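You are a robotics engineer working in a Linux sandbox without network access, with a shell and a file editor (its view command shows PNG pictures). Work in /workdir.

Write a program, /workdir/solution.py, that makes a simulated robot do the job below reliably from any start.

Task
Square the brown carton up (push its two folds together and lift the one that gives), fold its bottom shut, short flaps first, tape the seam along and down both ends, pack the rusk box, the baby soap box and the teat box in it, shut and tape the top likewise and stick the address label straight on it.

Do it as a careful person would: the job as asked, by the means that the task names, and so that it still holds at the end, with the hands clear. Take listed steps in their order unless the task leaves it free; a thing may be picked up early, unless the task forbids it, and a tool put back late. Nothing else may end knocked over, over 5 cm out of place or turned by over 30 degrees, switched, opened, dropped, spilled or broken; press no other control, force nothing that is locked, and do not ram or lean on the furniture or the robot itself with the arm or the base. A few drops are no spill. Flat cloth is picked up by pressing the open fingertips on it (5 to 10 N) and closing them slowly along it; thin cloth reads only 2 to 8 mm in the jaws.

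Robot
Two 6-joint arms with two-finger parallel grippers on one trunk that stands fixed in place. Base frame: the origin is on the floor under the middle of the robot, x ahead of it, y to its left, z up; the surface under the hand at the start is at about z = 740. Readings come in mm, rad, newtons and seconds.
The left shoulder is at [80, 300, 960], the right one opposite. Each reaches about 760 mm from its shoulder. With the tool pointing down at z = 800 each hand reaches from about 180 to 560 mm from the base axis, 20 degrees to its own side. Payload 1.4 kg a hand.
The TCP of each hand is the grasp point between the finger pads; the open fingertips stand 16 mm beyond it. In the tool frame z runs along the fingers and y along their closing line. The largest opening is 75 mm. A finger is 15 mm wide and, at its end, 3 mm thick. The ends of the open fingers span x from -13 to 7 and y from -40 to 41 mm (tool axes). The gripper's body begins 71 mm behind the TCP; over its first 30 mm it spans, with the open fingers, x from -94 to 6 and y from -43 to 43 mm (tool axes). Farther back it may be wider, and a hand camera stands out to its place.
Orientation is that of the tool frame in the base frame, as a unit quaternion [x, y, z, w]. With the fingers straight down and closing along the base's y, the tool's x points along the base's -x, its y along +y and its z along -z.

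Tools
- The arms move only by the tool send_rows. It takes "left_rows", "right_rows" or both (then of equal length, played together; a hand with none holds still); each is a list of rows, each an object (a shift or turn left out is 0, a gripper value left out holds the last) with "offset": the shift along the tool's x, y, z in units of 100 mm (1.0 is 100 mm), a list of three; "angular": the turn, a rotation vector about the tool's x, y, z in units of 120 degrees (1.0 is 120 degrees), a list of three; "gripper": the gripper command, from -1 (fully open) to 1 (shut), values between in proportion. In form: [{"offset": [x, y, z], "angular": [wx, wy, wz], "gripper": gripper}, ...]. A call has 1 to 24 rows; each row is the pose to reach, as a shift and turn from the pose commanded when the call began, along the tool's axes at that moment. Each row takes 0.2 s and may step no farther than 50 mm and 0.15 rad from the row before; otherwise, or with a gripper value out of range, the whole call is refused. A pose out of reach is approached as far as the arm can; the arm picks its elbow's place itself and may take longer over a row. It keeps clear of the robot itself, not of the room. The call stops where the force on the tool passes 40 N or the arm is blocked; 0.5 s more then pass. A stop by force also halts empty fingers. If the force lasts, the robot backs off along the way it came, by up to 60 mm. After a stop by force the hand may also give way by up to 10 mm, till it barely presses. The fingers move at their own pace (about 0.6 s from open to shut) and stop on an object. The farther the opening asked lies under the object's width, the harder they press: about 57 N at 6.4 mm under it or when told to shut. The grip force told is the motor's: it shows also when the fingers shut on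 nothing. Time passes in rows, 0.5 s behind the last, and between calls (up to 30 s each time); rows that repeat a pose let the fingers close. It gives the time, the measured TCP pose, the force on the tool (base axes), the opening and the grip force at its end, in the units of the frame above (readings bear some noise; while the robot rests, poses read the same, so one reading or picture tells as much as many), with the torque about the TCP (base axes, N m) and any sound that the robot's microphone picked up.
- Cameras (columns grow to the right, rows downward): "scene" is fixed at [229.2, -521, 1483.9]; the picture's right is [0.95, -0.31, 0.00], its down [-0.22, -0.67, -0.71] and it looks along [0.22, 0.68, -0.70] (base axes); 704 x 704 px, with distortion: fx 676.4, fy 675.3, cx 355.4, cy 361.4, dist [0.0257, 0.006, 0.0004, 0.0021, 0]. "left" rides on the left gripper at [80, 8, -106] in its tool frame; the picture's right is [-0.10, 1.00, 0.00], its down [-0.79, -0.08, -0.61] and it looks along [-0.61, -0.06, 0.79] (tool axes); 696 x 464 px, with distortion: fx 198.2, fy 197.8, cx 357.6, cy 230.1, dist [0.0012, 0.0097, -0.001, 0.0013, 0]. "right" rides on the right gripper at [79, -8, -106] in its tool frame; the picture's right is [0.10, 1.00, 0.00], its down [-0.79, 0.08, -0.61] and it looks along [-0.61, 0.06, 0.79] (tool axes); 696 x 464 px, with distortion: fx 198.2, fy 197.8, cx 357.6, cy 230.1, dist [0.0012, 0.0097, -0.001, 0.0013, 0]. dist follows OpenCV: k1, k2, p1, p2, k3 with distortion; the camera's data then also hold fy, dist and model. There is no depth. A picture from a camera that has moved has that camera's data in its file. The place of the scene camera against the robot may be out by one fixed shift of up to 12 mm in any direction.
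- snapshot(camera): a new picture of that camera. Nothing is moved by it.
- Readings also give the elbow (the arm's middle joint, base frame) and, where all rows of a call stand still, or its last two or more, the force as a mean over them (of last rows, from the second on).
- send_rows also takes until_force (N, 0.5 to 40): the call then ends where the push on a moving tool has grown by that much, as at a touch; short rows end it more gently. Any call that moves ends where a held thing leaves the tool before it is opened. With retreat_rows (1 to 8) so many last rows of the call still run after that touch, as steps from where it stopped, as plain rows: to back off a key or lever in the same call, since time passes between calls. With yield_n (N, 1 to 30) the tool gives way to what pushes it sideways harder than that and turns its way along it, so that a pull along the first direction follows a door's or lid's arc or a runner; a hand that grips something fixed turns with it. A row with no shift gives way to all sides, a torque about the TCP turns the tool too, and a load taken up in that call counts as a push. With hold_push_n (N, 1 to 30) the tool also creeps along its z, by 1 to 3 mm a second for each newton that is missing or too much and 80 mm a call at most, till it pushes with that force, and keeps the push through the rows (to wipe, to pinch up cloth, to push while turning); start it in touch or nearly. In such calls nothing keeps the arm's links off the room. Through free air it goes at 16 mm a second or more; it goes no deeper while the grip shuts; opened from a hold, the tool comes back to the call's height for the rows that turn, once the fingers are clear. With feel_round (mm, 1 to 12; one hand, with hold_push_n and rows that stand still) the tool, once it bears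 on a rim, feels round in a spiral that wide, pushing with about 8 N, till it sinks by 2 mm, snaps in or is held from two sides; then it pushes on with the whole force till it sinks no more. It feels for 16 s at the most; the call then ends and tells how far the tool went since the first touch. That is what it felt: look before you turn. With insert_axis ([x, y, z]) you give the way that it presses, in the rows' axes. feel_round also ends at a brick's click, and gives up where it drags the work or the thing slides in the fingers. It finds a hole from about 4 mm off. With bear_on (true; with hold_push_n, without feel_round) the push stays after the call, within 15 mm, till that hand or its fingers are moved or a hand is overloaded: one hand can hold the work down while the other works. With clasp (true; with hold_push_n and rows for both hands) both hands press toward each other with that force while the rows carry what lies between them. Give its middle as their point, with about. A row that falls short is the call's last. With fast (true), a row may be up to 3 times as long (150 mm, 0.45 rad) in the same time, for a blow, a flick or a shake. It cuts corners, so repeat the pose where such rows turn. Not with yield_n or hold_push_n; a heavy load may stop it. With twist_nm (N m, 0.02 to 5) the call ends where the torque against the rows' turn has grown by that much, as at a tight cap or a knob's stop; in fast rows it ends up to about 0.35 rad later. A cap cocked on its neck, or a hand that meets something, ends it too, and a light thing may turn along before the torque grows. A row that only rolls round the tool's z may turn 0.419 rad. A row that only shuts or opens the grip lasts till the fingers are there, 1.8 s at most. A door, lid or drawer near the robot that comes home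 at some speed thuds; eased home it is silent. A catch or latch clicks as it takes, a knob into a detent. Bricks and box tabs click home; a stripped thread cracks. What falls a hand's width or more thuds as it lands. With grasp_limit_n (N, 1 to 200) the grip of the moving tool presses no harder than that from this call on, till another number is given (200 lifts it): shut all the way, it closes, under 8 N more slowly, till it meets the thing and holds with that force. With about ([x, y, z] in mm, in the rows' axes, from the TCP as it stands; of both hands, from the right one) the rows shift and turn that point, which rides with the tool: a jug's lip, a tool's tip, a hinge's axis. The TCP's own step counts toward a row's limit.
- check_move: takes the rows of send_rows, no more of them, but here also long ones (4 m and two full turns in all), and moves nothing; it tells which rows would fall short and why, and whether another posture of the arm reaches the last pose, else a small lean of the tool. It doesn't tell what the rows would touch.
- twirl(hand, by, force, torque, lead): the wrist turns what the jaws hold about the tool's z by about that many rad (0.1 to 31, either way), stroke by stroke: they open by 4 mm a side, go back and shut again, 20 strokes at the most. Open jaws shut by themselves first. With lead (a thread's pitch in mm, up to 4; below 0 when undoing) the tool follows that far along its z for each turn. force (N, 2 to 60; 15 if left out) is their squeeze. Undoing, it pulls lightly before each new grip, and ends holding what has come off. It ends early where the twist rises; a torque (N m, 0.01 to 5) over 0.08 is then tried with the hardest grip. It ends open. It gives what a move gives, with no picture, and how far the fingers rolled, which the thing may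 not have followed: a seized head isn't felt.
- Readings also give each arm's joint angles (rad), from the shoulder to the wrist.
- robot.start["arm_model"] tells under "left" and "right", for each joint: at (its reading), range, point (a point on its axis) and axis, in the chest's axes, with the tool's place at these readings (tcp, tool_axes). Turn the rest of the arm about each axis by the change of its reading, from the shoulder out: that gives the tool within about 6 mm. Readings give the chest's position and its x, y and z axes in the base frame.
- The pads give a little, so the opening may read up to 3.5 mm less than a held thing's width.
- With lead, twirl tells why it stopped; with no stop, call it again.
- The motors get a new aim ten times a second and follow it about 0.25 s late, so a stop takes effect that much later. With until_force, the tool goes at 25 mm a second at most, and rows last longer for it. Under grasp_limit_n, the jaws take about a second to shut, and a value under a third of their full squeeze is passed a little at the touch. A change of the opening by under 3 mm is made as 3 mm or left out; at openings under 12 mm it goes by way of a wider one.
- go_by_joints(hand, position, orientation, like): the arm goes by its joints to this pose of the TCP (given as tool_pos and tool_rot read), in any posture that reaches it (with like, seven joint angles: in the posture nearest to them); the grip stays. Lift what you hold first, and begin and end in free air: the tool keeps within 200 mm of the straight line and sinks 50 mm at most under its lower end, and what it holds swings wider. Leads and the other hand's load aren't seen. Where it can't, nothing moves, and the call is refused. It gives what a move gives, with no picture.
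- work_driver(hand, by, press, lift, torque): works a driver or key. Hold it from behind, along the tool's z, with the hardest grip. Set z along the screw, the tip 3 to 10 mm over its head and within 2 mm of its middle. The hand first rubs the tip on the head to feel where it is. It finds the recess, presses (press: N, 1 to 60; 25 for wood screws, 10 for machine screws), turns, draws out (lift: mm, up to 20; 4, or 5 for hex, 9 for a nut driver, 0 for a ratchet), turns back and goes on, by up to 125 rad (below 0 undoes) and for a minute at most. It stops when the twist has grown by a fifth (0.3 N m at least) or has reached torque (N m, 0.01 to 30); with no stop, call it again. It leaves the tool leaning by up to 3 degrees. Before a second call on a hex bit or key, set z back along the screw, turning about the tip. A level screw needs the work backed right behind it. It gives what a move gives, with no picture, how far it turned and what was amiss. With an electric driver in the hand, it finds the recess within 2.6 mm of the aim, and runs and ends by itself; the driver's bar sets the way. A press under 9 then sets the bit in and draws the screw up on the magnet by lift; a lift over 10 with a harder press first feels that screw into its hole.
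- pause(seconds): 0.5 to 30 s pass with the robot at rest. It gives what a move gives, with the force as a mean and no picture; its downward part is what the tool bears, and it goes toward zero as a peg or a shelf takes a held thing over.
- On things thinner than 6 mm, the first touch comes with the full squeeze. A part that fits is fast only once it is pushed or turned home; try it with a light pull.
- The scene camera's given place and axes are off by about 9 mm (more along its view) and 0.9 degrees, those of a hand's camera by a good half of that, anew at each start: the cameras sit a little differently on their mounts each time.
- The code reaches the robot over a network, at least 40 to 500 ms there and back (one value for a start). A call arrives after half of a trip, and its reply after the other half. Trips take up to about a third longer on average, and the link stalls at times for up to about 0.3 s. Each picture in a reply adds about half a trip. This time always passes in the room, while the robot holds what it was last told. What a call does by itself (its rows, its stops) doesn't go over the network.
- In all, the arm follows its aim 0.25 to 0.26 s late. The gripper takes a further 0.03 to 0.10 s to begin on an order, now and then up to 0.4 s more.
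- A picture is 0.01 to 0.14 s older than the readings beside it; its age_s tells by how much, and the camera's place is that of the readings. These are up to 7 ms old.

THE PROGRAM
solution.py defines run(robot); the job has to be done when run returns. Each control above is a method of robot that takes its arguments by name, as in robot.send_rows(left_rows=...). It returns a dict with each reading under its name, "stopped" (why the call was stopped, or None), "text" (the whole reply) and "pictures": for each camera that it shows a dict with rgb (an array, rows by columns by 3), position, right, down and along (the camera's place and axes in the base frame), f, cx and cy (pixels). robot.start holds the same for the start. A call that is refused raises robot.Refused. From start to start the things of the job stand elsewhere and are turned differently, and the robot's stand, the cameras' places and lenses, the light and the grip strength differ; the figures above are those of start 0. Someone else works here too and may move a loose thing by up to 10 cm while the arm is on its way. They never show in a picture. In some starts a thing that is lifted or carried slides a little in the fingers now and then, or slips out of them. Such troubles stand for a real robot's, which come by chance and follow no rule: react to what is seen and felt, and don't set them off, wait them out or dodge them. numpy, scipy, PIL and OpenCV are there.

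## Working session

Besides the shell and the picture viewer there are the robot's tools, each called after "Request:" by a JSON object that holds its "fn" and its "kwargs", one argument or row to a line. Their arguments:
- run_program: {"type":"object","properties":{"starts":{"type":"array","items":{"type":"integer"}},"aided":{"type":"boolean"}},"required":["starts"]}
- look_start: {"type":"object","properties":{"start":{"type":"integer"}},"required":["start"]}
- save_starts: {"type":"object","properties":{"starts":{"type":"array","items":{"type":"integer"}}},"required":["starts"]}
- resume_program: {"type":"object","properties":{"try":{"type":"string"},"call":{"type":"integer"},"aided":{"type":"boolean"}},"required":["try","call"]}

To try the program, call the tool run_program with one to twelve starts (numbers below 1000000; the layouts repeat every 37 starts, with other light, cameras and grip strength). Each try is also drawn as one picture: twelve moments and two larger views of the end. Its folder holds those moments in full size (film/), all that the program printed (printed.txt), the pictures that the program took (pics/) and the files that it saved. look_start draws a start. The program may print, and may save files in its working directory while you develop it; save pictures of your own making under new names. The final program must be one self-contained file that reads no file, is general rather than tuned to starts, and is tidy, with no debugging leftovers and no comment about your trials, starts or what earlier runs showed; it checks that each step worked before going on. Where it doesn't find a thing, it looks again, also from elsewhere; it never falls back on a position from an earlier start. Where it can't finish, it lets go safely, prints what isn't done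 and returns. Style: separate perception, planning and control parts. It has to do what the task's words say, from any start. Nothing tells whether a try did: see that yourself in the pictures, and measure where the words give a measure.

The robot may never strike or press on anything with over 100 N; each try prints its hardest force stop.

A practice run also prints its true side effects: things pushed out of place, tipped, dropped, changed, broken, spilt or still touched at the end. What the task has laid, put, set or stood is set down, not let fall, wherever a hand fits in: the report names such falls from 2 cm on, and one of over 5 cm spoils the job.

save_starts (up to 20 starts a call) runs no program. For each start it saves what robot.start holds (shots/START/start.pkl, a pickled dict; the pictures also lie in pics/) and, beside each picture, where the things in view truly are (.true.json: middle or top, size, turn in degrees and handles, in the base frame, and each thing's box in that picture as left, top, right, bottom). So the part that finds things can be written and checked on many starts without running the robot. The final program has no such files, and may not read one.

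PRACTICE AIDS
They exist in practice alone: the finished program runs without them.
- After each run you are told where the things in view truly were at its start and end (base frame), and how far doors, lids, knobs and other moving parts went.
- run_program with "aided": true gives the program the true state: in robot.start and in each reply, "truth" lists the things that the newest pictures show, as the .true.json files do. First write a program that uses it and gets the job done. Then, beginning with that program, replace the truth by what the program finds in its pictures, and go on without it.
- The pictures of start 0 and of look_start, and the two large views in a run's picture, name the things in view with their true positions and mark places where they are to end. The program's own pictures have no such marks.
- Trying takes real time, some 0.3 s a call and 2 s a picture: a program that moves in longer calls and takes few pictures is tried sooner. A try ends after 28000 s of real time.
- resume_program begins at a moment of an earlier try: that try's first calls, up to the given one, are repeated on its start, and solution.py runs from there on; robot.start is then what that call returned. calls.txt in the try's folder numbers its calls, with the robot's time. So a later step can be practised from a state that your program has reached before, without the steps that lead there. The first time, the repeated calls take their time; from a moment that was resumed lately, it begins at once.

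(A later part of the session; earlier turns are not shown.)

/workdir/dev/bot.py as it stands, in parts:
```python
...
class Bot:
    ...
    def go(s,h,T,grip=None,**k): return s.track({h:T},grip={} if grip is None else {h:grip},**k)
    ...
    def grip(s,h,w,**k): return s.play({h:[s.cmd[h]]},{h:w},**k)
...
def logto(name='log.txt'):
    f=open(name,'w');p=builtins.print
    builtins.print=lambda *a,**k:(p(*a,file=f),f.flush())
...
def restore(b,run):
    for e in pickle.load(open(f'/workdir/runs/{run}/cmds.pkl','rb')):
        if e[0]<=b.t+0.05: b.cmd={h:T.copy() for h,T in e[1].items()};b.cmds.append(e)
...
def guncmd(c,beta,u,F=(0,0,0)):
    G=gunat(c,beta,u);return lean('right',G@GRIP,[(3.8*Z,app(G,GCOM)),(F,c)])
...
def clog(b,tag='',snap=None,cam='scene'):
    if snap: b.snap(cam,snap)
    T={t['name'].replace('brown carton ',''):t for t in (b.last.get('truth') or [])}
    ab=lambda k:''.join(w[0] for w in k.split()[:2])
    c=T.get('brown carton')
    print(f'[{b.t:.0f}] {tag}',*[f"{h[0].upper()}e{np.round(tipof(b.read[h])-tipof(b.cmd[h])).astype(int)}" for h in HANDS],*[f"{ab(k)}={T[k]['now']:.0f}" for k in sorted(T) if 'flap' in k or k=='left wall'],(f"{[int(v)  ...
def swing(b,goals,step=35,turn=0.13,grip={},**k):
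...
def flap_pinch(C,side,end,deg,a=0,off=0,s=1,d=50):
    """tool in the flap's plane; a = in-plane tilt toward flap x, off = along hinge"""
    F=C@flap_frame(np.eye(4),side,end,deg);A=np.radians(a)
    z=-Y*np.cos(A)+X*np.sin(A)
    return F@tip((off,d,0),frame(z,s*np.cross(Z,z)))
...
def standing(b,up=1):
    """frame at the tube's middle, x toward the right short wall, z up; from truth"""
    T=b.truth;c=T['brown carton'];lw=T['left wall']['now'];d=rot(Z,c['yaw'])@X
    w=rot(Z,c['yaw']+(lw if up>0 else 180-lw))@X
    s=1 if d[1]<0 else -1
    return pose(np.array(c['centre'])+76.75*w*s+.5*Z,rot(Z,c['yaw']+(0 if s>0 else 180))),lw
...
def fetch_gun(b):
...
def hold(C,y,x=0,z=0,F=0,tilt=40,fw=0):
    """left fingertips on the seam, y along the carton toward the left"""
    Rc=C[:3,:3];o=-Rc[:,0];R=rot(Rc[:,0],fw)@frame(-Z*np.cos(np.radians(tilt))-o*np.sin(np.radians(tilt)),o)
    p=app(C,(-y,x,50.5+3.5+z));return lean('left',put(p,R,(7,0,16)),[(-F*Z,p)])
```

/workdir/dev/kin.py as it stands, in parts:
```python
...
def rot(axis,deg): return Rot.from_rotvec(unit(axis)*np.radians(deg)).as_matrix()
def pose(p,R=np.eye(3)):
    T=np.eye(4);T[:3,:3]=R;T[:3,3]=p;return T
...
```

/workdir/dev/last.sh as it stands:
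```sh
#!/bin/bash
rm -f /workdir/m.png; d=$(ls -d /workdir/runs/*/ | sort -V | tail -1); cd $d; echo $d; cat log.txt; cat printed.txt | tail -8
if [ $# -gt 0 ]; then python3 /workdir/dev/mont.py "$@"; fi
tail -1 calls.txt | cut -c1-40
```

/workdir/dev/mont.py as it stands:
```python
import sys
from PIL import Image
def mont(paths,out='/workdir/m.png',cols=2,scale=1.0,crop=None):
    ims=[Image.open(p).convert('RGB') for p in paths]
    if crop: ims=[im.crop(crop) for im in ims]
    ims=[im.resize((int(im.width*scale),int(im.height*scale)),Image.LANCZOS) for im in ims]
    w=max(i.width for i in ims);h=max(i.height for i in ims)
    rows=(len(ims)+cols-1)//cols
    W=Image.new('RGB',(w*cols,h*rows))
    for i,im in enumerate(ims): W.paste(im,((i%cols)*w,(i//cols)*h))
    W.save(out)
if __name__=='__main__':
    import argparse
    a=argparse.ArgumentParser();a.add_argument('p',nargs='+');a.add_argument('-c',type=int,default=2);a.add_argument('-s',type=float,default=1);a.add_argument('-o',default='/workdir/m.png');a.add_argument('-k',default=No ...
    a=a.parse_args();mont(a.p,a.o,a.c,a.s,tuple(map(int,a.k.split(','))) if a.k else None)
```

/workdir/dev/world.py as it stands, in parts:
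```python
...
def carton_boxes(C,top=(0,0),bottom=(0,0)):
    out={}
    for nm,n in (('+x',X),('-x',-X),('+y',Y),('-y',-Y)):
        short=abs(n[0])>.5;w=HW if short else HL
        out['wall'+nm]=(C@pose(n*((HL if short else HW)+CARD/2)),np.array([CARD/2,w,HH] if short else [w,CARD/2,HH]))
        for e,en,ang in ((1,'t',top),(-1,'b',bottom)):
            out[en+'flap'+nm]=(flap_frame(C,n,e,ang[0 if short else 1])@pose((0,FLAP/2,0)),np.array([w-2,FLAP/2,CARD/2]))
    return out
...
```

Request:
{"fn": "resume_program", "kwargs": {
  "try": "033_start6",
  "call": 102,
  "aided": true
}}

```text
start 6: the program ran to its end; ended at 251 s after 43 calls; force stops 0; side effects: carton front bottom is still touched; tape gun is still touched; carton back bottom is still touched; picture: runs/035_start6/film.png
truly, at the start (base frame, mm): brown carton middle [386.0, -45.0, 742.0], turned -90.0 degrees; rusk box middle [286.0, 178.0, 760.0], turned -86.0 degrees; brown carton inside top [341.0, -45.0, 818.0], turned -90.0 degrees; baby soap box middle [391.0, 177.0, 756.0], turned -88.0 degrees; teat box middle [388.0, 361.0, 760.0], turned -171.0 degrees; address label middle [520.0, 190.0, 815.0], turned -90.0 degrees; brown carton left bottom flap middle [301.0, -10.0, 748.0], turned to 0.0 degrees (shut 90.0, open 0.0); brown carton front bottom flap middle [297.0, -45.0, 742.0], turned to 0.0 degrees (shut 90.0, open 0.0); brown carton left wall middle [386.0, -10.0, 748.0], turned to 2.0 degrees (shut 90.0, open 0.0); brown carton back bottom flap middle [297.0, -195.0, 751.0], turned to 0.0 degrees (shut 90.0, open 0.0); brown carton back wall middle [386.0, -195.0, 751.0], turned to 178.0 degrees (shut 90.0, open 0.0); brown carton left top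 flap middle [471.0, -10.0, 748.0], turned to 0.0 degrees (shut 90.0, open 0.0); brown carton right bottom flap middle [301.0, -230.0, 744.0], turned to -0.0 degrees (shut 90.0, open 0.0); brown carton front top flap middle [475.0, -45.0, 742.0], turned to 0.0 degrees (shut 90.0, open 0.0); brown carton right wall middle [386.0, -230.0, 744.0], turned to 2.0 degrees (shut 90.0, open 0.0); label feeder middle [546.0, 190.0, 777.0], turned -90.0 degrees
truly, at the end (base frame, mm): brown carton middle [325.0, -34.0, 866.0], turned -96.0 degrees; rusk box middle [286.0, 178.0, 760.0], turned -86.0 degrees; brown carton inside top [401.0, -42.0, 910.0], turned -96.0 degrees; baby soap box middle [391.0, 177.0, 756.0], turned -88.0 degrees; teat box middle [388.0, 361.0, 760.0], turned -171.0 degrees; address label middle [520.0, 190.0, 815.0], turned -90.0 degrees; brown carton front bottom flap middle [363.0, -38.0, 916.0], turned to 90.0 degrees (shut 90.0, open 0.0); blue tape gun middle [386.0, -233.0, 1027.0], turned 169.0 degrees; brown carton left bottom flap middle [407.0, 28.0, 912.0], turned to 89.7 degrees (shut 90.0, open 0.0); brown carton back bottom flap middle [450.0, -53.0, 942.0], turned to 46.1 degrees (shut 90.0, open 0.0); brown carton right bottom flap middle [395.0, -119.0, 912.0], turned to 89.7 degrees (shut 90.0, open 0.0); brown carton left wall middle [412.0, 66.0, 865.0], turned to 87.4 degrees (shut 90.0, open 0.0); brown carton back wall middle [477.0, -56.0, 865.0], turned to 92.6 degrees (shut 90.0, open 0.0); brown carton right wall middle [390.0, -157.0, 865.0], turned to 87.4 degrees (shut 90.0, open 0.0); brown carton front top flap middle [318.0, -34.0, 777.0], turned to -9.0 degrees (shut 90.0, open 0.0); brown carton left top flap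 middle [411.0, 65.0, 780.0], turned to 1.2 degrees (shut 90.0, open 0.0)
truly, parts that move: brown carton left bottom flap turns from 90 (shut) to 0 (open) degrees: 0 at the start, 0 to 94.2 on the way, 89.7 at the end; brown carton front bottom flap turns from 90 (shut) to 0 (open) degrees: 0 at the start, -1.1 to 90 on the way, 90 at the end; brown carton left wall turns from 90 (shut) to 0 (open) degrees: 2 at the start, 2 to 88.8 on the way, 87.4 at the end; brown carton back bottom flap turns from 90 (shut) to 0 (open) degrees: 0 at the start, -15.7 to 77.8 on the way, 46.1 at the end; brown carton back wall turns from 90 (shut) to 0 (open) degrees: 178 at the start, 91.2 to 178 on the way, 92.6 at the end; brown carton left top flap turns from 90 (shut) to 0 (open) degrees: 0 at the start, 0 to 1.3 on the way, 1.2 at the end; brown carton right bottom flap turns from 90 (shut) to 0 (open) degrees: -0 at the start, -0 to 94.7 on the way, 89.7 at the end; brown carton front top flap turns from 90 (shut) to 0 (open) degrees: 0 at the start, -9 to 0 on the way, -9 at the end
```

```bash
cd /workdir; dev/last.sh s0.png s2.png s4.png s5.png s6.png s7.png -c 3 -s 0.7 -k 170,150,650,650
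```

```text
/workdir/runs/035_start6/
[178] ready Le[-1 -1  1] Re[-1  1  0] bb=-16 fb=-1 ft=-4 lb=94 lt=1 lw=87 rb=95 rt=-1 [304, -31, 866] y-92 t90
[182] grip Le[-2 -1  0] Re[0 1 1] bb=-7 fb=-0 ft=-4 lb=89 lt=1 lw=88 rb=89 rt=-1 [306, -30, 866] y-92 t90
{'left': 2.6, 'right': 2.6}
[184] 20 Le[-1 -2  3] Re[ 3 -1  3] bb=17 fb=16 ft=-4 lb=89 lt=1 lw=89 rb=89 rt=-1 [309, -33, 867] y-93 t90
[186] 40 Le[ 0 -2  4] Re[3 0 4] bb=37 fb=37 ft=-4 lb=89 lt=1 lw=89 rb=89 rt=-1 [309, -33, 867] y-92 t90
[189] 60 Le[ 0 -2  6] Re[1 0 5] bb=57 bt=9 fb=52 lb=89 lt=1 lw=89 rb=89 rt=-1 [309, -34, 867] y-92 t90
[191] 80 Le[ 1 -2  7] Re[1 0 5] bb=77 fb=62 ft=-4 lb=89 lt=1 lw=88 rb=89 rt=-1 [311, -33, 866] y-92 t90
[195] left off Le[ 0 -2  1] Re[1 0 5] bb=77 fb=30 ft=-4 lb=89 lt=1 lw=88 rb=89 rt=-1 [311, -33, 867] y-92 t90
[202] land Le[-8 -5  9] Re[1 0 4] bb=77 fb=37 ft=-4 lb=89 lt=1 lw=88 rb=89 rt=-1 [312, -33, 867] y-92 t90
[204] hold Le[-8 -9 15] Re[ 4 -1  4] bb=78 fb=59 ft=-6 lb=89 lt=1 lw=88 rb=89 rt=-1 [316, -33, 866] y-93 t90
[207] right off Le[ -6 -11  15] Re[1 0 1] bb=45 fb=56 ft=-6 lb=89 lt=1 lw=87 rb=89 rt=-1 [321, -34, 866] y-96 t90
[209] hold Le[  5 -23  23] Re[1 0 1] bb=46 fb=89 ft=-8 lb=90 lt=1 lw=87 rb=90 rt=-1 [324, -34, 866] y-96 t90
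[250] gun Le[  5 -24  23] Re[ -1   0 -18] bb=46 fb=90 ft=-9 lb=90 lt=1 lw=87 rb=90 [325, -34, 866] y-96 t90
145 250.6 s snapshot
```

View /workdir/m.png

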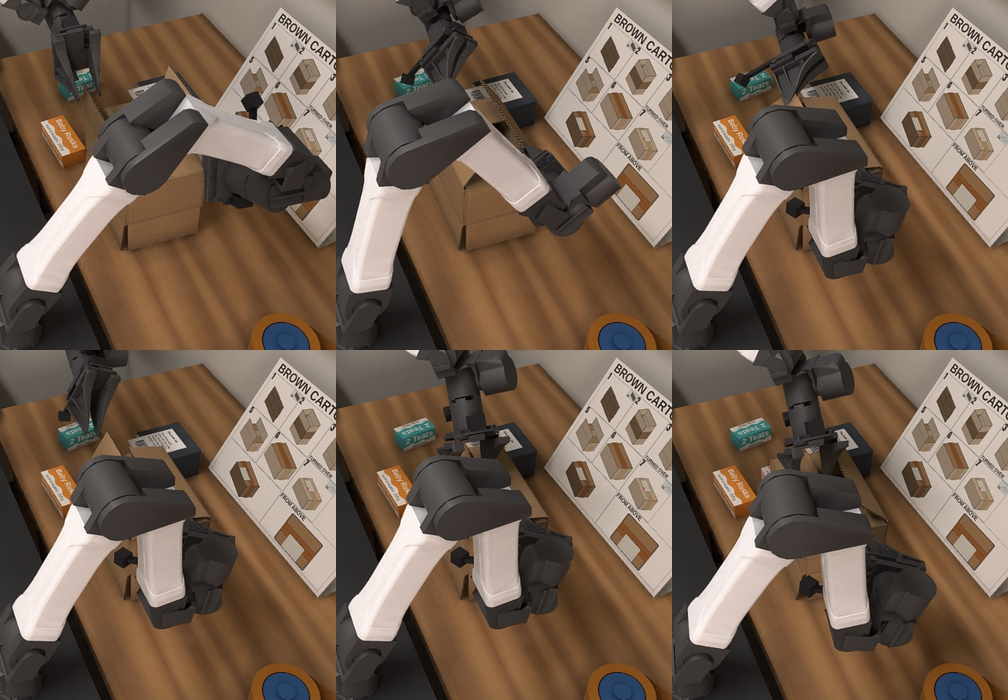

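```bash
cd /workdir
grep -n -E " 19[3-6]\.[0-9] s" runs/035_start6/calls.txt
cat > solution.py <<'E'
import sys; sys.path.insert(0,'/workdir/dev')
from bot import *
def run(robot):
    logto();b=Bot(robot);restore(b,'035_start6')
    C0=pose((381,-36,866.5),rot(Z,-92));C=pose((386,-37,866.5),rot(Z,-92))
    def back(a,off=88,r=58): return flap_pinch(C0,Y,1,a,65,-off,1,r)
    b.obst.update(carton_boxes(C,top=(94,90)))
    swing(b,{'left':[hold(C,130,-55,100),hold(C,30,-55,75)]},grip={'left':0})
    for a in (30,50,70,90): b.go('left',hold(C,30,-76.75+56*np.sin(np.radians(a))-4*np.cos(np.radians(a)),56*np.cos(np.radians(a)),3),step=6)
    clog(b,'front')
    b.go('left',[hold(C,30,-35,50),hold(C,10,0,80)],step=12)
    b.grip('right',16);b.go('right',back(75,150),step=15);clog(b,'right off','s0')
    C,_=standing(b);C=pose((np.array(b.truth['left wall']['centre'])+b.truth['right wall']['centre'])/2,C[:3,:3]);print(C[:3,3])
    b.go('left',hold(C,10,0,65),grip=75);b.go('left',hold(C,10,0,25,6),step=6);clog(b,'land')
    b.go('left',hold(C,10,0,0,10),grip=60,step=5);clog(b,'hold','s1')
    fetch_gun(b)
    swing(b,{'right':guncmd((386,-190,900),0,X)});clog(b,'gun','s2')
E
python3 dev/dry.py 035_start6 117
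```

```text
118:118 193.7 s send_rows
119:119 195.2 s send_rows
120:120 195.5 s snapshot
line 8 m0.12 {'l:wall-x': 0, 'l:tflap-x': 0, 'l:tflap+y': -1, 'l:tflap-y': -2}
line 9 m0.78 {'l:tflap-x': 7, 'l:tflap-y': -1}
line 11 m0.49 {'l:tflap-y': 9}
line 12 m0.17 {'r:wall+x': 2}
line 12 m0.22 {'r:wall+x': 2, 'r:tflap+x': 3, 'r:tflap+y': -1, 'r:tflap-y': 3}
line 14 m0.60 {'l:tflap+x': -1, 'l:tflap-x': -19, 'l:tflap+y': -16, 'l:tflap-y': -18}
line 14 m1.02 {'l:tflap+x': -2, 'l:tflap-x': -20, 'l:tflap+y': -12, 'l:wall-y': 9, 'l:tflap-y': -13}
line 15 m1.09 {'l:tflap+x': -13, 'l:wall-x': 7, 'l:tflap-x': 0, 'l:tflap+y': -28, 'l:wall-y': 7, 'l:tflap-y': -32}
line 16 m0.78 {'r:table': 7}
line 16 m0.94 {'r:table': 7}
line 16 m0.73 {'r:table': 7}
line 16 m0.73 {'r:table': 7}
line 16 m0.39 {'r:table': 7}
line 16 m0.39 {'r:table': 7}
dry ok t 254 lowest margin 0.118
```

```bash
cd /workdir; cat solution.py; echo ------; cat dev/bot.py; echo ------; cat dev/last.sh
```

```text
import sys; sys.path.insert(0,'/workdir/dev')
from bot import *
def run(robot):
    logto();b=Bot(robot);restore(b,'035_start6')
    C0=pose((381,-36,866.5),rot(Z,-92));C=pose((386,-37,866.5),rot(Z,-92))
    def back(a,off=88,r=58): return flap_pinch(C0,Y,1,a,65,-off,1,r)
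    b.obst.update(carton_boxes(C,top=(94,90)))
    swing(b,{'left':[hold(C,130,-55,100),hold(C,30,-55,75)]},grip={'left':0})
    for a in (30,50,70,90): b.go('left',hold(C,30,-76.75+56*np.sin(np.radians(a))-4*np.cos(np.radians(a)),56*np.cos(np.radians(a)),3),step=6)
    clog(b,'front')
    b.go('left',[hold(C,30,-35,50),hold(C,10,0,80)],step=12)
    b.grip('right',16);b.go('right',back(75,150),step=15);clog(b,'right off','s0')
    C,_=standing(b);C=pose((np.array(b.truth['left wall']['centre'])+b.truth['right wall']['centre'])/2,C[:3,:3]);print(C[:3,3])
    b.go('left',hold(C,10,0,65),grip=75);b.go('left',hold(C,10,0,25,6),step=6);clog(b,'land')
    b.go('left',hold(C,10,0,0,10),grip=60,step=5);clog(b,'hold','s1')
    fetch_gun(b)
    swing(b,{'right':guncmd((386,-190,900),0,X)});clog(b,'gun','s2')
------
import numpy as np, pickle, cv2, os, json
from kin import *
from world import *
import sys
DRY=os.getcwd().startswith('/tmp/dry')
np.set_printoptions(precision=1,suppress=True,linewidth=200)
HANDS=('left','right')
def down(yaw=0): return rot(Z,yaw)@np.diag([-1.,1,-1])
def interp(A,B,f):
    w=Rot.from_matrix(A[:3,:3].T@B[:3,:3]).as_rotvec()
    return pose(A[:3,3]+f*(B[:3,3]-A[:3,3]),A[:3,:3]@Rot.from_rotvec(w*f).as_matrix())
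def gap(A,B): return np.linalg.norm(A[:3,3]-B[:3,3]),np.linalg.norm(Rot.from_matrix(A[:3,:3].T@B[:3,:3]).as_rotvec())
class Bot:
    def __init__(s,robot):
        s.r=robot;s.cmds=[];s.cmd={};s.read={};s.truth={};s.n=0;s.log=[];s.F={};s.W={};s.q={};s.Tq={};s.G={}
        s.obst=room6();s.held={h:None for h in HANDS}
        s.take(robot.start)
        for h in HANDS:
            if h not in s.read: s.take(robot.pause(seconds=0.5))
            s.cmd[h]=s.read[h].copy()
    def take(s,r):
        s.last=r
        for h in HANDS:
            if h+'_tool_pos' in r:
                s.read[h]=pose(r[h+'_tool_pos'],Rot.from_quat(r[h+'_tool_rot']).as_matrix())
                s.F[h]=np.array(r.get(h+'_mean force',r[h+'_contact_force']));s.W[h]=r[h+'_width'];s.q[h]=np.delete(r[h+'_joint angles'],2);s.Tq[h]=np.array(r[h+'_wrist_torque']);s.G[h]=r[h+'_grip_force']
        if 't' in r: s.t=r['t']
        for t in r.get('truth') or []: s.truth[t['name'].replace('brown carton ','')]=t
        return r
    def rows(s,h,Ts,grip=None):
        out=[];I=inv(s.cmd[h])
        for T in Ts:
            D=I@T
            d=dict(offset=(D[:3,3]/100).tolist(),angular=(Rot.from_matrix(D[:3,:3]).as_rotvec()/np.radians(120)).tolist())
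            if grip is not None: d['gripper']=float(np.clip(1-2*grip/75,-1,1))
            out.append(d)
        return out
    def note(s):
        s.cmds.append((s.t,{h:T.copy() for h,T in s.cmd.items()}));pickle.dump(s.cmds,open('cmds.pkl','wb'))
    def play(s,paths,grip={},**k):
        n=max(len(p) for p in paths.values())
        paths={h:list(p)+[p[-1]]*(n-len(p)) for h,p in paths.items()}
        for h,p in paths.items():
            m=[margin(h,T) for T in p];i=int(np.argmin([a[0] for a in m]))
            if m[i][0]<0: raise RuntimeError(f'out of reach {h} {i} {m[i]} {p[i][:3,3]} {np.degrees(ik(h,p[i])[0])}')
        if DRY:
            worst={}
            for i in range(n):
                B={h:arm_balls(h,paths[h][i] if h in paths else s.cmd[h],max(s.W[h] if i<3 else 0,grip.get(h,s.W[h])),s.held[h]) for h in HANDS}
                d={'arms':apart(B['left'],B['right'])-15}
                for h in paths: d.update({h[0]+':'+k:v for k,v in nearest(B[h],s.obst).items()})
                for kk,v in d.items(): worst[kk]=min(worst.get(kk,99),v)
            w={k:round(v) for k,v in worst.items() if v<10};m=min(margin(h,T)[0] for h,p in paths.items() for T in p)
            if w or m<.05:
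                f=sys._getframe()
                while not f.f_code.co_filename.endswith('solution.py'): f=f.f_back
                sys.stdout.write(f'line {f.f_lineno} m{m:.2f} {w}\n')
        for i in range(0,n,24):
            r=s.take(s.r.send_rows(**{h+'_rows':s.rows(h,p[i:i+24],grip.get(h)) for h,p in paths.items()},**k))
            if r['stopped']:
                print('STOP',r['stopped'])
                for h in paths: s.cmd[h]=s.read[h].copy()
                s.note();return r
            for h,p in paths.items(): s.cmd[h]=p[i:i+24][-1].copy()
            s.log.append({h:(s.cmd[h].copy(),s.read[h].copy(),s.q[h],s.F[h],s.Tq[h]) for h in paths});pickle.dump(s.log,open('data.pkl','wb'));s.note()
        return r
    def track(s,goals,step=30,turn=0.12,grip={},**k):
        """goals: hand -> list of waypoints (equal length)"""
        goals={h:(g if isinstance(g,list) else [g]) for h,g in goals.items()}
        paths={h:[] for h in goals};prev={h:s.cmd[h] for h in goals}
        for j in range(max(len(g) for g in goals.values())):
            nx={h:g[min(j,len(g)-1)] for h,g in goals.items()}
            n=max(1,int(np.ceil(max(max(gap(prev[h],nx[h])[0]/step,gap(prev[h],nx[h])[1]/turn) for h in goals))))
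            for h in goals: paths[h]+=[interp(prev[h],nx[h],(i+1)/n) for i in range(n)]
            prev=nx
        return s.play(paths,grip,**k)
    def go(s,h,T,grip=None,**k): return s.track({h:T},grip={} if grip is None else {h:grip},**k)
    def shift(s,h,d,**k):
        T=s.cmd[h].copy();T[:3,3]+=d;return s.go(h,T,**k)
    def joints(s,h,T):
        r=s.take(s.r.go_by_joints(hand=h,position=T[:3,3].tolist(),orientation=Rot.from_matrix(T[:3,:3]).as_quat().tolist()));s.cmd[h]=T.copy();s.note();return r
    def grip(s,h,w,**k): return s.play({h:[s.cmd[h]]},{h:w},**k)
    def pause(s,t=0.5): return s.take(s.r.pause(seconds=t))
    def snap(s,c,name=None):
        r=s.take(s.r.snapshot(camera=c));p=r['pictures'][c]
        if name:
            p=dict(p,read=dict(s.read),W=dict(s.W),truth=r.get('truth'))
            pickle.dump(p,open(name+'.pkl','wb'));cv2.imwrite(name+'.png',p['rgb'][:,:,::-1])
        return p
    def show(s,tag='',hands=HANDS):
        print(f'[{s.t:.1f}] {tag}',*[f"| {h[0].upper()} {s.read[h][:3,3]} err {s.read[h][:3,3]-s.cmd[h][:3,3]} {np.degrees(gap(s.read[h],s.cmd[h])[1]):.1f}d F {s.F[h]} w {s.W[h]}" for h in hands])
    def state(s,tag='',name=None,cam='scene'):
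        s.truth={k:v for k,v in s.truth.items() if 'flap' not in k and 'wall' not in k}
        s.snap(cam,name);T=s.truth
        ab=lambda k:''.join(w[0] for w in k.split()[:2])
        print(f'[{s.t:.1f}] {tag}',*[f"{ab(k)}={T[k]['now']:.0f}" for k in sorted(T) if 'now' in T[k] and ('flap' in k or 'wall' in k)],*[f"{k}:{T[k]['centre']} y{T[k]['yaw']} t{T[k]['tilt']}" for k in ('brown carton','blue tape gun') if k in T])
def tip(p,R): return pose(np.array(p,float)-16*R[:,2],R)
import builtins
def logto(name='log.txt'):
    f=open(name,'w');p=builtins.print
    builtins.print=lambda *a,**k:(p(*a,file=f),f.flush())
def tipof(T): return T[:3,3]+16*T[:3,2]
def brief(b,tag='',hands=HANDS,keys=('wall',)):
    T={t['name'].replace('brown carton ',''):t for t in (b.last.get('truth') or [])}
    ab=lambda k:''.join(w[0] for w in k.split()[:2])
    c=T.get('brown carton')
    print(f'[{b.t:.0f}] {tag}',*[f"| {h[0].upper()} tip{tipof(b.read[h])} e{tipof(b.read[h])-tipof(b.cmd[h])} F{b.F[h]}" for h in hands],'|',*[f"{ab(k)}={T[k]['now']:.1f}" for k in sorted(T) if any(w in k for w in keys)],(f"{c['centre']} y{c['yaw']} t{c['tilt']}" if c else ''))
def restore(b,run):
    for e in pickle.load(open(f'/workdir/runs/{run}/cmds.pkl','rb')):
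        if e[0]<=b.t+0.05: b.cmd={h:T.copy() for h,T in e[1].items()};b.cmds.append(e)
KQ=np.array([300,300,300,14,14.5,12.])
def lean(h,T,loads):
    """command for true pose T while the tool exerts forces [(F,point)]"""
    q,_=ik(h,T);tau=sum(jac(h,q,np.asarray(p,float))[:3].T@np.asarray(F,float)/1000 for F,p in loads)
    return fk(h,q+tau/KQ)[0]
def wrist(b,h): return (ik(h,b.cmd[h])[0]-b.q[h])*KQ
ROLLER=np.array([141,-47,0.]);GRIP=pose((-34,-17,-7),down(180));GCOM=np.array([30,0,0.])
def gunat(c,beta,u):
    u=unit(u);t=np.cross(Z,u);B=np.radians(beta)
    R=frame(-u,-Z*np.cos(B)+t*np.sin(B));return pose(np.array(c,float)-R@ROLLER,R)
def guncmd(c,beta,u,F=(0,0,0)):
    G=gunat(c,beta,u);return lean('right',G@GRIP,[(3.8*Z,app(G,GCOM)),(F,c)])
def gunlog(b,tag=''):
    G=b.read['right']@inv(GRIP);t=b.truth.get('blue tape gun')
    print(f'[{b.t:.0f}] {tag} roller',app(G,ROLLER),'nose',G[:3,0]*57.3,'axis',G[:3,2]*57.3,'F',b.F['right'],'tq',np.round(wrist(b,'right')[3:]*10,1),'true-read',np.array(t['centre'])-G[:3,3],np.array(t['handles'][0])-app(G,(-93.7,-16.9,0)),[l for l in b.last['text'].split('\n') if not l.startswith(('left','right','chest','t:'))])
def put(p,R,at=(0,0,16)): return pose(np.array(p,float)-R@np.array(at,float),R)
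def clog(b,tag='',snap=None,cam='scene'):
    if snap: b.snap(cam,snap)
    T={t['name'].replace('brown carton ',''):t for t in (b.last.get('truth') or [])}
    ab=lambda k:''.join(w[0] for w in k.split()[:2])
    c=T.get('brown carton')
    print(f'[{b.t:.0f}] {tag}',*[f"{h[0].upper()}e{np.round(tipof(b.read[h])-tipof(b.cmd[h])).astype(int)}" for h in HANDS],*[f"{ab(k)}={T[k]['now']:.0f}" for k in sorted(T) if 'flap' in k or k=='left wall'],(f"{[int(v) for v in c['centre']]} y{c['yaw']:.0f} t{c['tilt']}" if c else ''))
def swing(b,goals,step=35,turn=0.13,grip={},**k):
    goals={h:(g if isinstance(g,list) else [g]) for h,g in goals.items()}
    paths={h:[] for h in goals};prev={h:ik(h,b.cmd[h])[0] for h in goals}
    for j in range(max(len(g) for g in goals.values())):
        nx={h:ik(h,g[min(j,len(g)-1)])[0] for h,g in goals.items()};n=1
        for h,g in goals.items():
            if margin(h,g[min(j,len(g)-1)])[0]<0: raise RuntimeError(f'out of reach goal {h} {j} {margin(h,g[min(j,len(g)-1)])}')
            P=[fk(h,prev[h]+(nx[h]-prev[h])*f)[0] for f in np.linspace(0,1,11)]
            n=max(n,int(np.ceil(10*max(max(gap(a,c)[0]/step,gap(a,c)[1]/turn) for a,c in zip(P,P[1:])))))
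        for h in goals: paths[h]+=[fk(h,prev[h]+(nx[h]-prev[h])*(i+1)/n)[0] for i in range(n)]
        prev=nx
    return b.play(paths,grip,**k)
def flap_pinch(C,side,end,deg,a=0,off=0,s=1,d=50):
    """tool in the flap's plane; a = in-plane tilt toward flap x, off = along hinge"""
    F=C@flap_frame(np.eye(4),side,end,deg);A=np.radians(a)
    z=-Y*np.cos(A)+X*np.sin(A)
    return F@tip((off,d,0),frame(z,s*np.cross(Z,z)))
def upside(x,y,yaw=-90): return pose((x,y,866.5),rot(Z,yaw)@rot(X,180))
def ramp(C,side,deg,lam,r=None,P=(-22,-12),off=0,yaw=0,press=0,fw=0):
    """finger's tapered edge on the flap's free edge (r None) or tip on its face at r; lam = lean inward"""
    F=C@flap_frame(np.eye(4),side,1,deg);n=C[:3,:3]@np.array(side,float);L=np.radians(lam)
    R=rot(F[:3,1]*0+n,fw)@rot(Z,yaw)@frame(-Z*np.cos(L)+n*np.sin(L),n)
    if r is None: return put(app(F,(off,76,1.75))-Z*press,R,(P[0],0,P[1]))
    return put(app(F,(off,r,1.75))-Z*press,R,(np.interp(deg-lam,(80,130),(-6,6)),0,16))
def standing(b,up=1):
    """frame at the tube's middle, x toward the right short wall, z up; from truth"""
    T=b.truth;c=T['brown carton'];lw=T['left wall']['now'];d=rot(Z,c['yaw'])@X
    w=rot(Z,c['yaw']+(lw if up>0 else 180-lw))@X
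    s=1 if d[1]<0 else -1
    return pose(np.array(c['centre'])+76.75*w*s+.5*Z,rot(Z,c['yaw']+(0 if s>0 else 180))),lw
def longpush(C,h,side,deg,r=60,tilt=55,fw=10,off=0,out=0,M=340):
    F=C@flap_frame(np.eye(4),side,1,deg);s=SIDE[h];Rc=C[:3,:3]
    o=-s*Rc[:,0];z=-Z*np.cos(np.radians(tilt))-o*np.sin(np.radians(tilt));R=rot(Rc[:,0],fw)@frame(z,o)
    p=app(F,(0,r,3.3+out))+off*o;T=put(p,R,(-3,0,16))
    return lean(h,T,[(-F[:3,2]*M/r*np.clip(deg/15,0,1)*(out<=0),p)])
def gunpose(b):
    t=b.truth['blue tape gun'];return pose(t['centre'],rot(Z,t['yaw']))
def up(T,d): return pose([0,0,d])@T
def fetch_gun(b):
    swing(b,{'right':pose((380,-430,920),down(0))},grip={'right':50});b.snap('right')
    G=gunpose(b);A=pose((-72,-17,-7),down(0))
    b.go('right',up(G@A,60));b.go('right',G@A,step=10);b.grip('right',0)
    G2=pose((400,-440,769),rot(Z,-95))
    b.go('right',[up(G@A,30),up(G2@A,30)],step=15,turn=.1);b.go('right',G2@A,step=5)
    b.grip('right',50);b.shift('right',[0,0,90]);b.snap('right')
    G=G2 if DRY else gunpose(b);B=GRIP
    swing(b,{'right':up(G@B,90)});b.go('right',G@B,step=10);b.grip('right',0)
    b.go('right',up(G@B,200),step=15)
def hold(C,y,x=0,z=0,F=0,tilt=40,fw=0):
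    """left fingertips on the seam, y along the carton toward the left"""
    Rc=C[:3,:3];o=-Rc[:,0];R=rot(Rc[:,0],fw)@frame(-Z*np.cos(np.radians(tilt))-o*np.sin(np.radians(tilt)),o)
    p=app(C,(-y,x,50.5+3.5+z));return lean('left',put(p,R,(7,0,16)),[(-F*Z,p)])
------
#!/bin/bash
rm -f /workdir/m.png; d=$(ls -d /workdir/runs/*/ | sort -V | tail -1); cd $d; echo $d; cat log.txt; cat printed.txt | tail -8
if [ $# -gt 0 ]; then python3 /workdir/dev/mont.py "$@"; fi
tail -1 calls.txt | cut -c1-40
```

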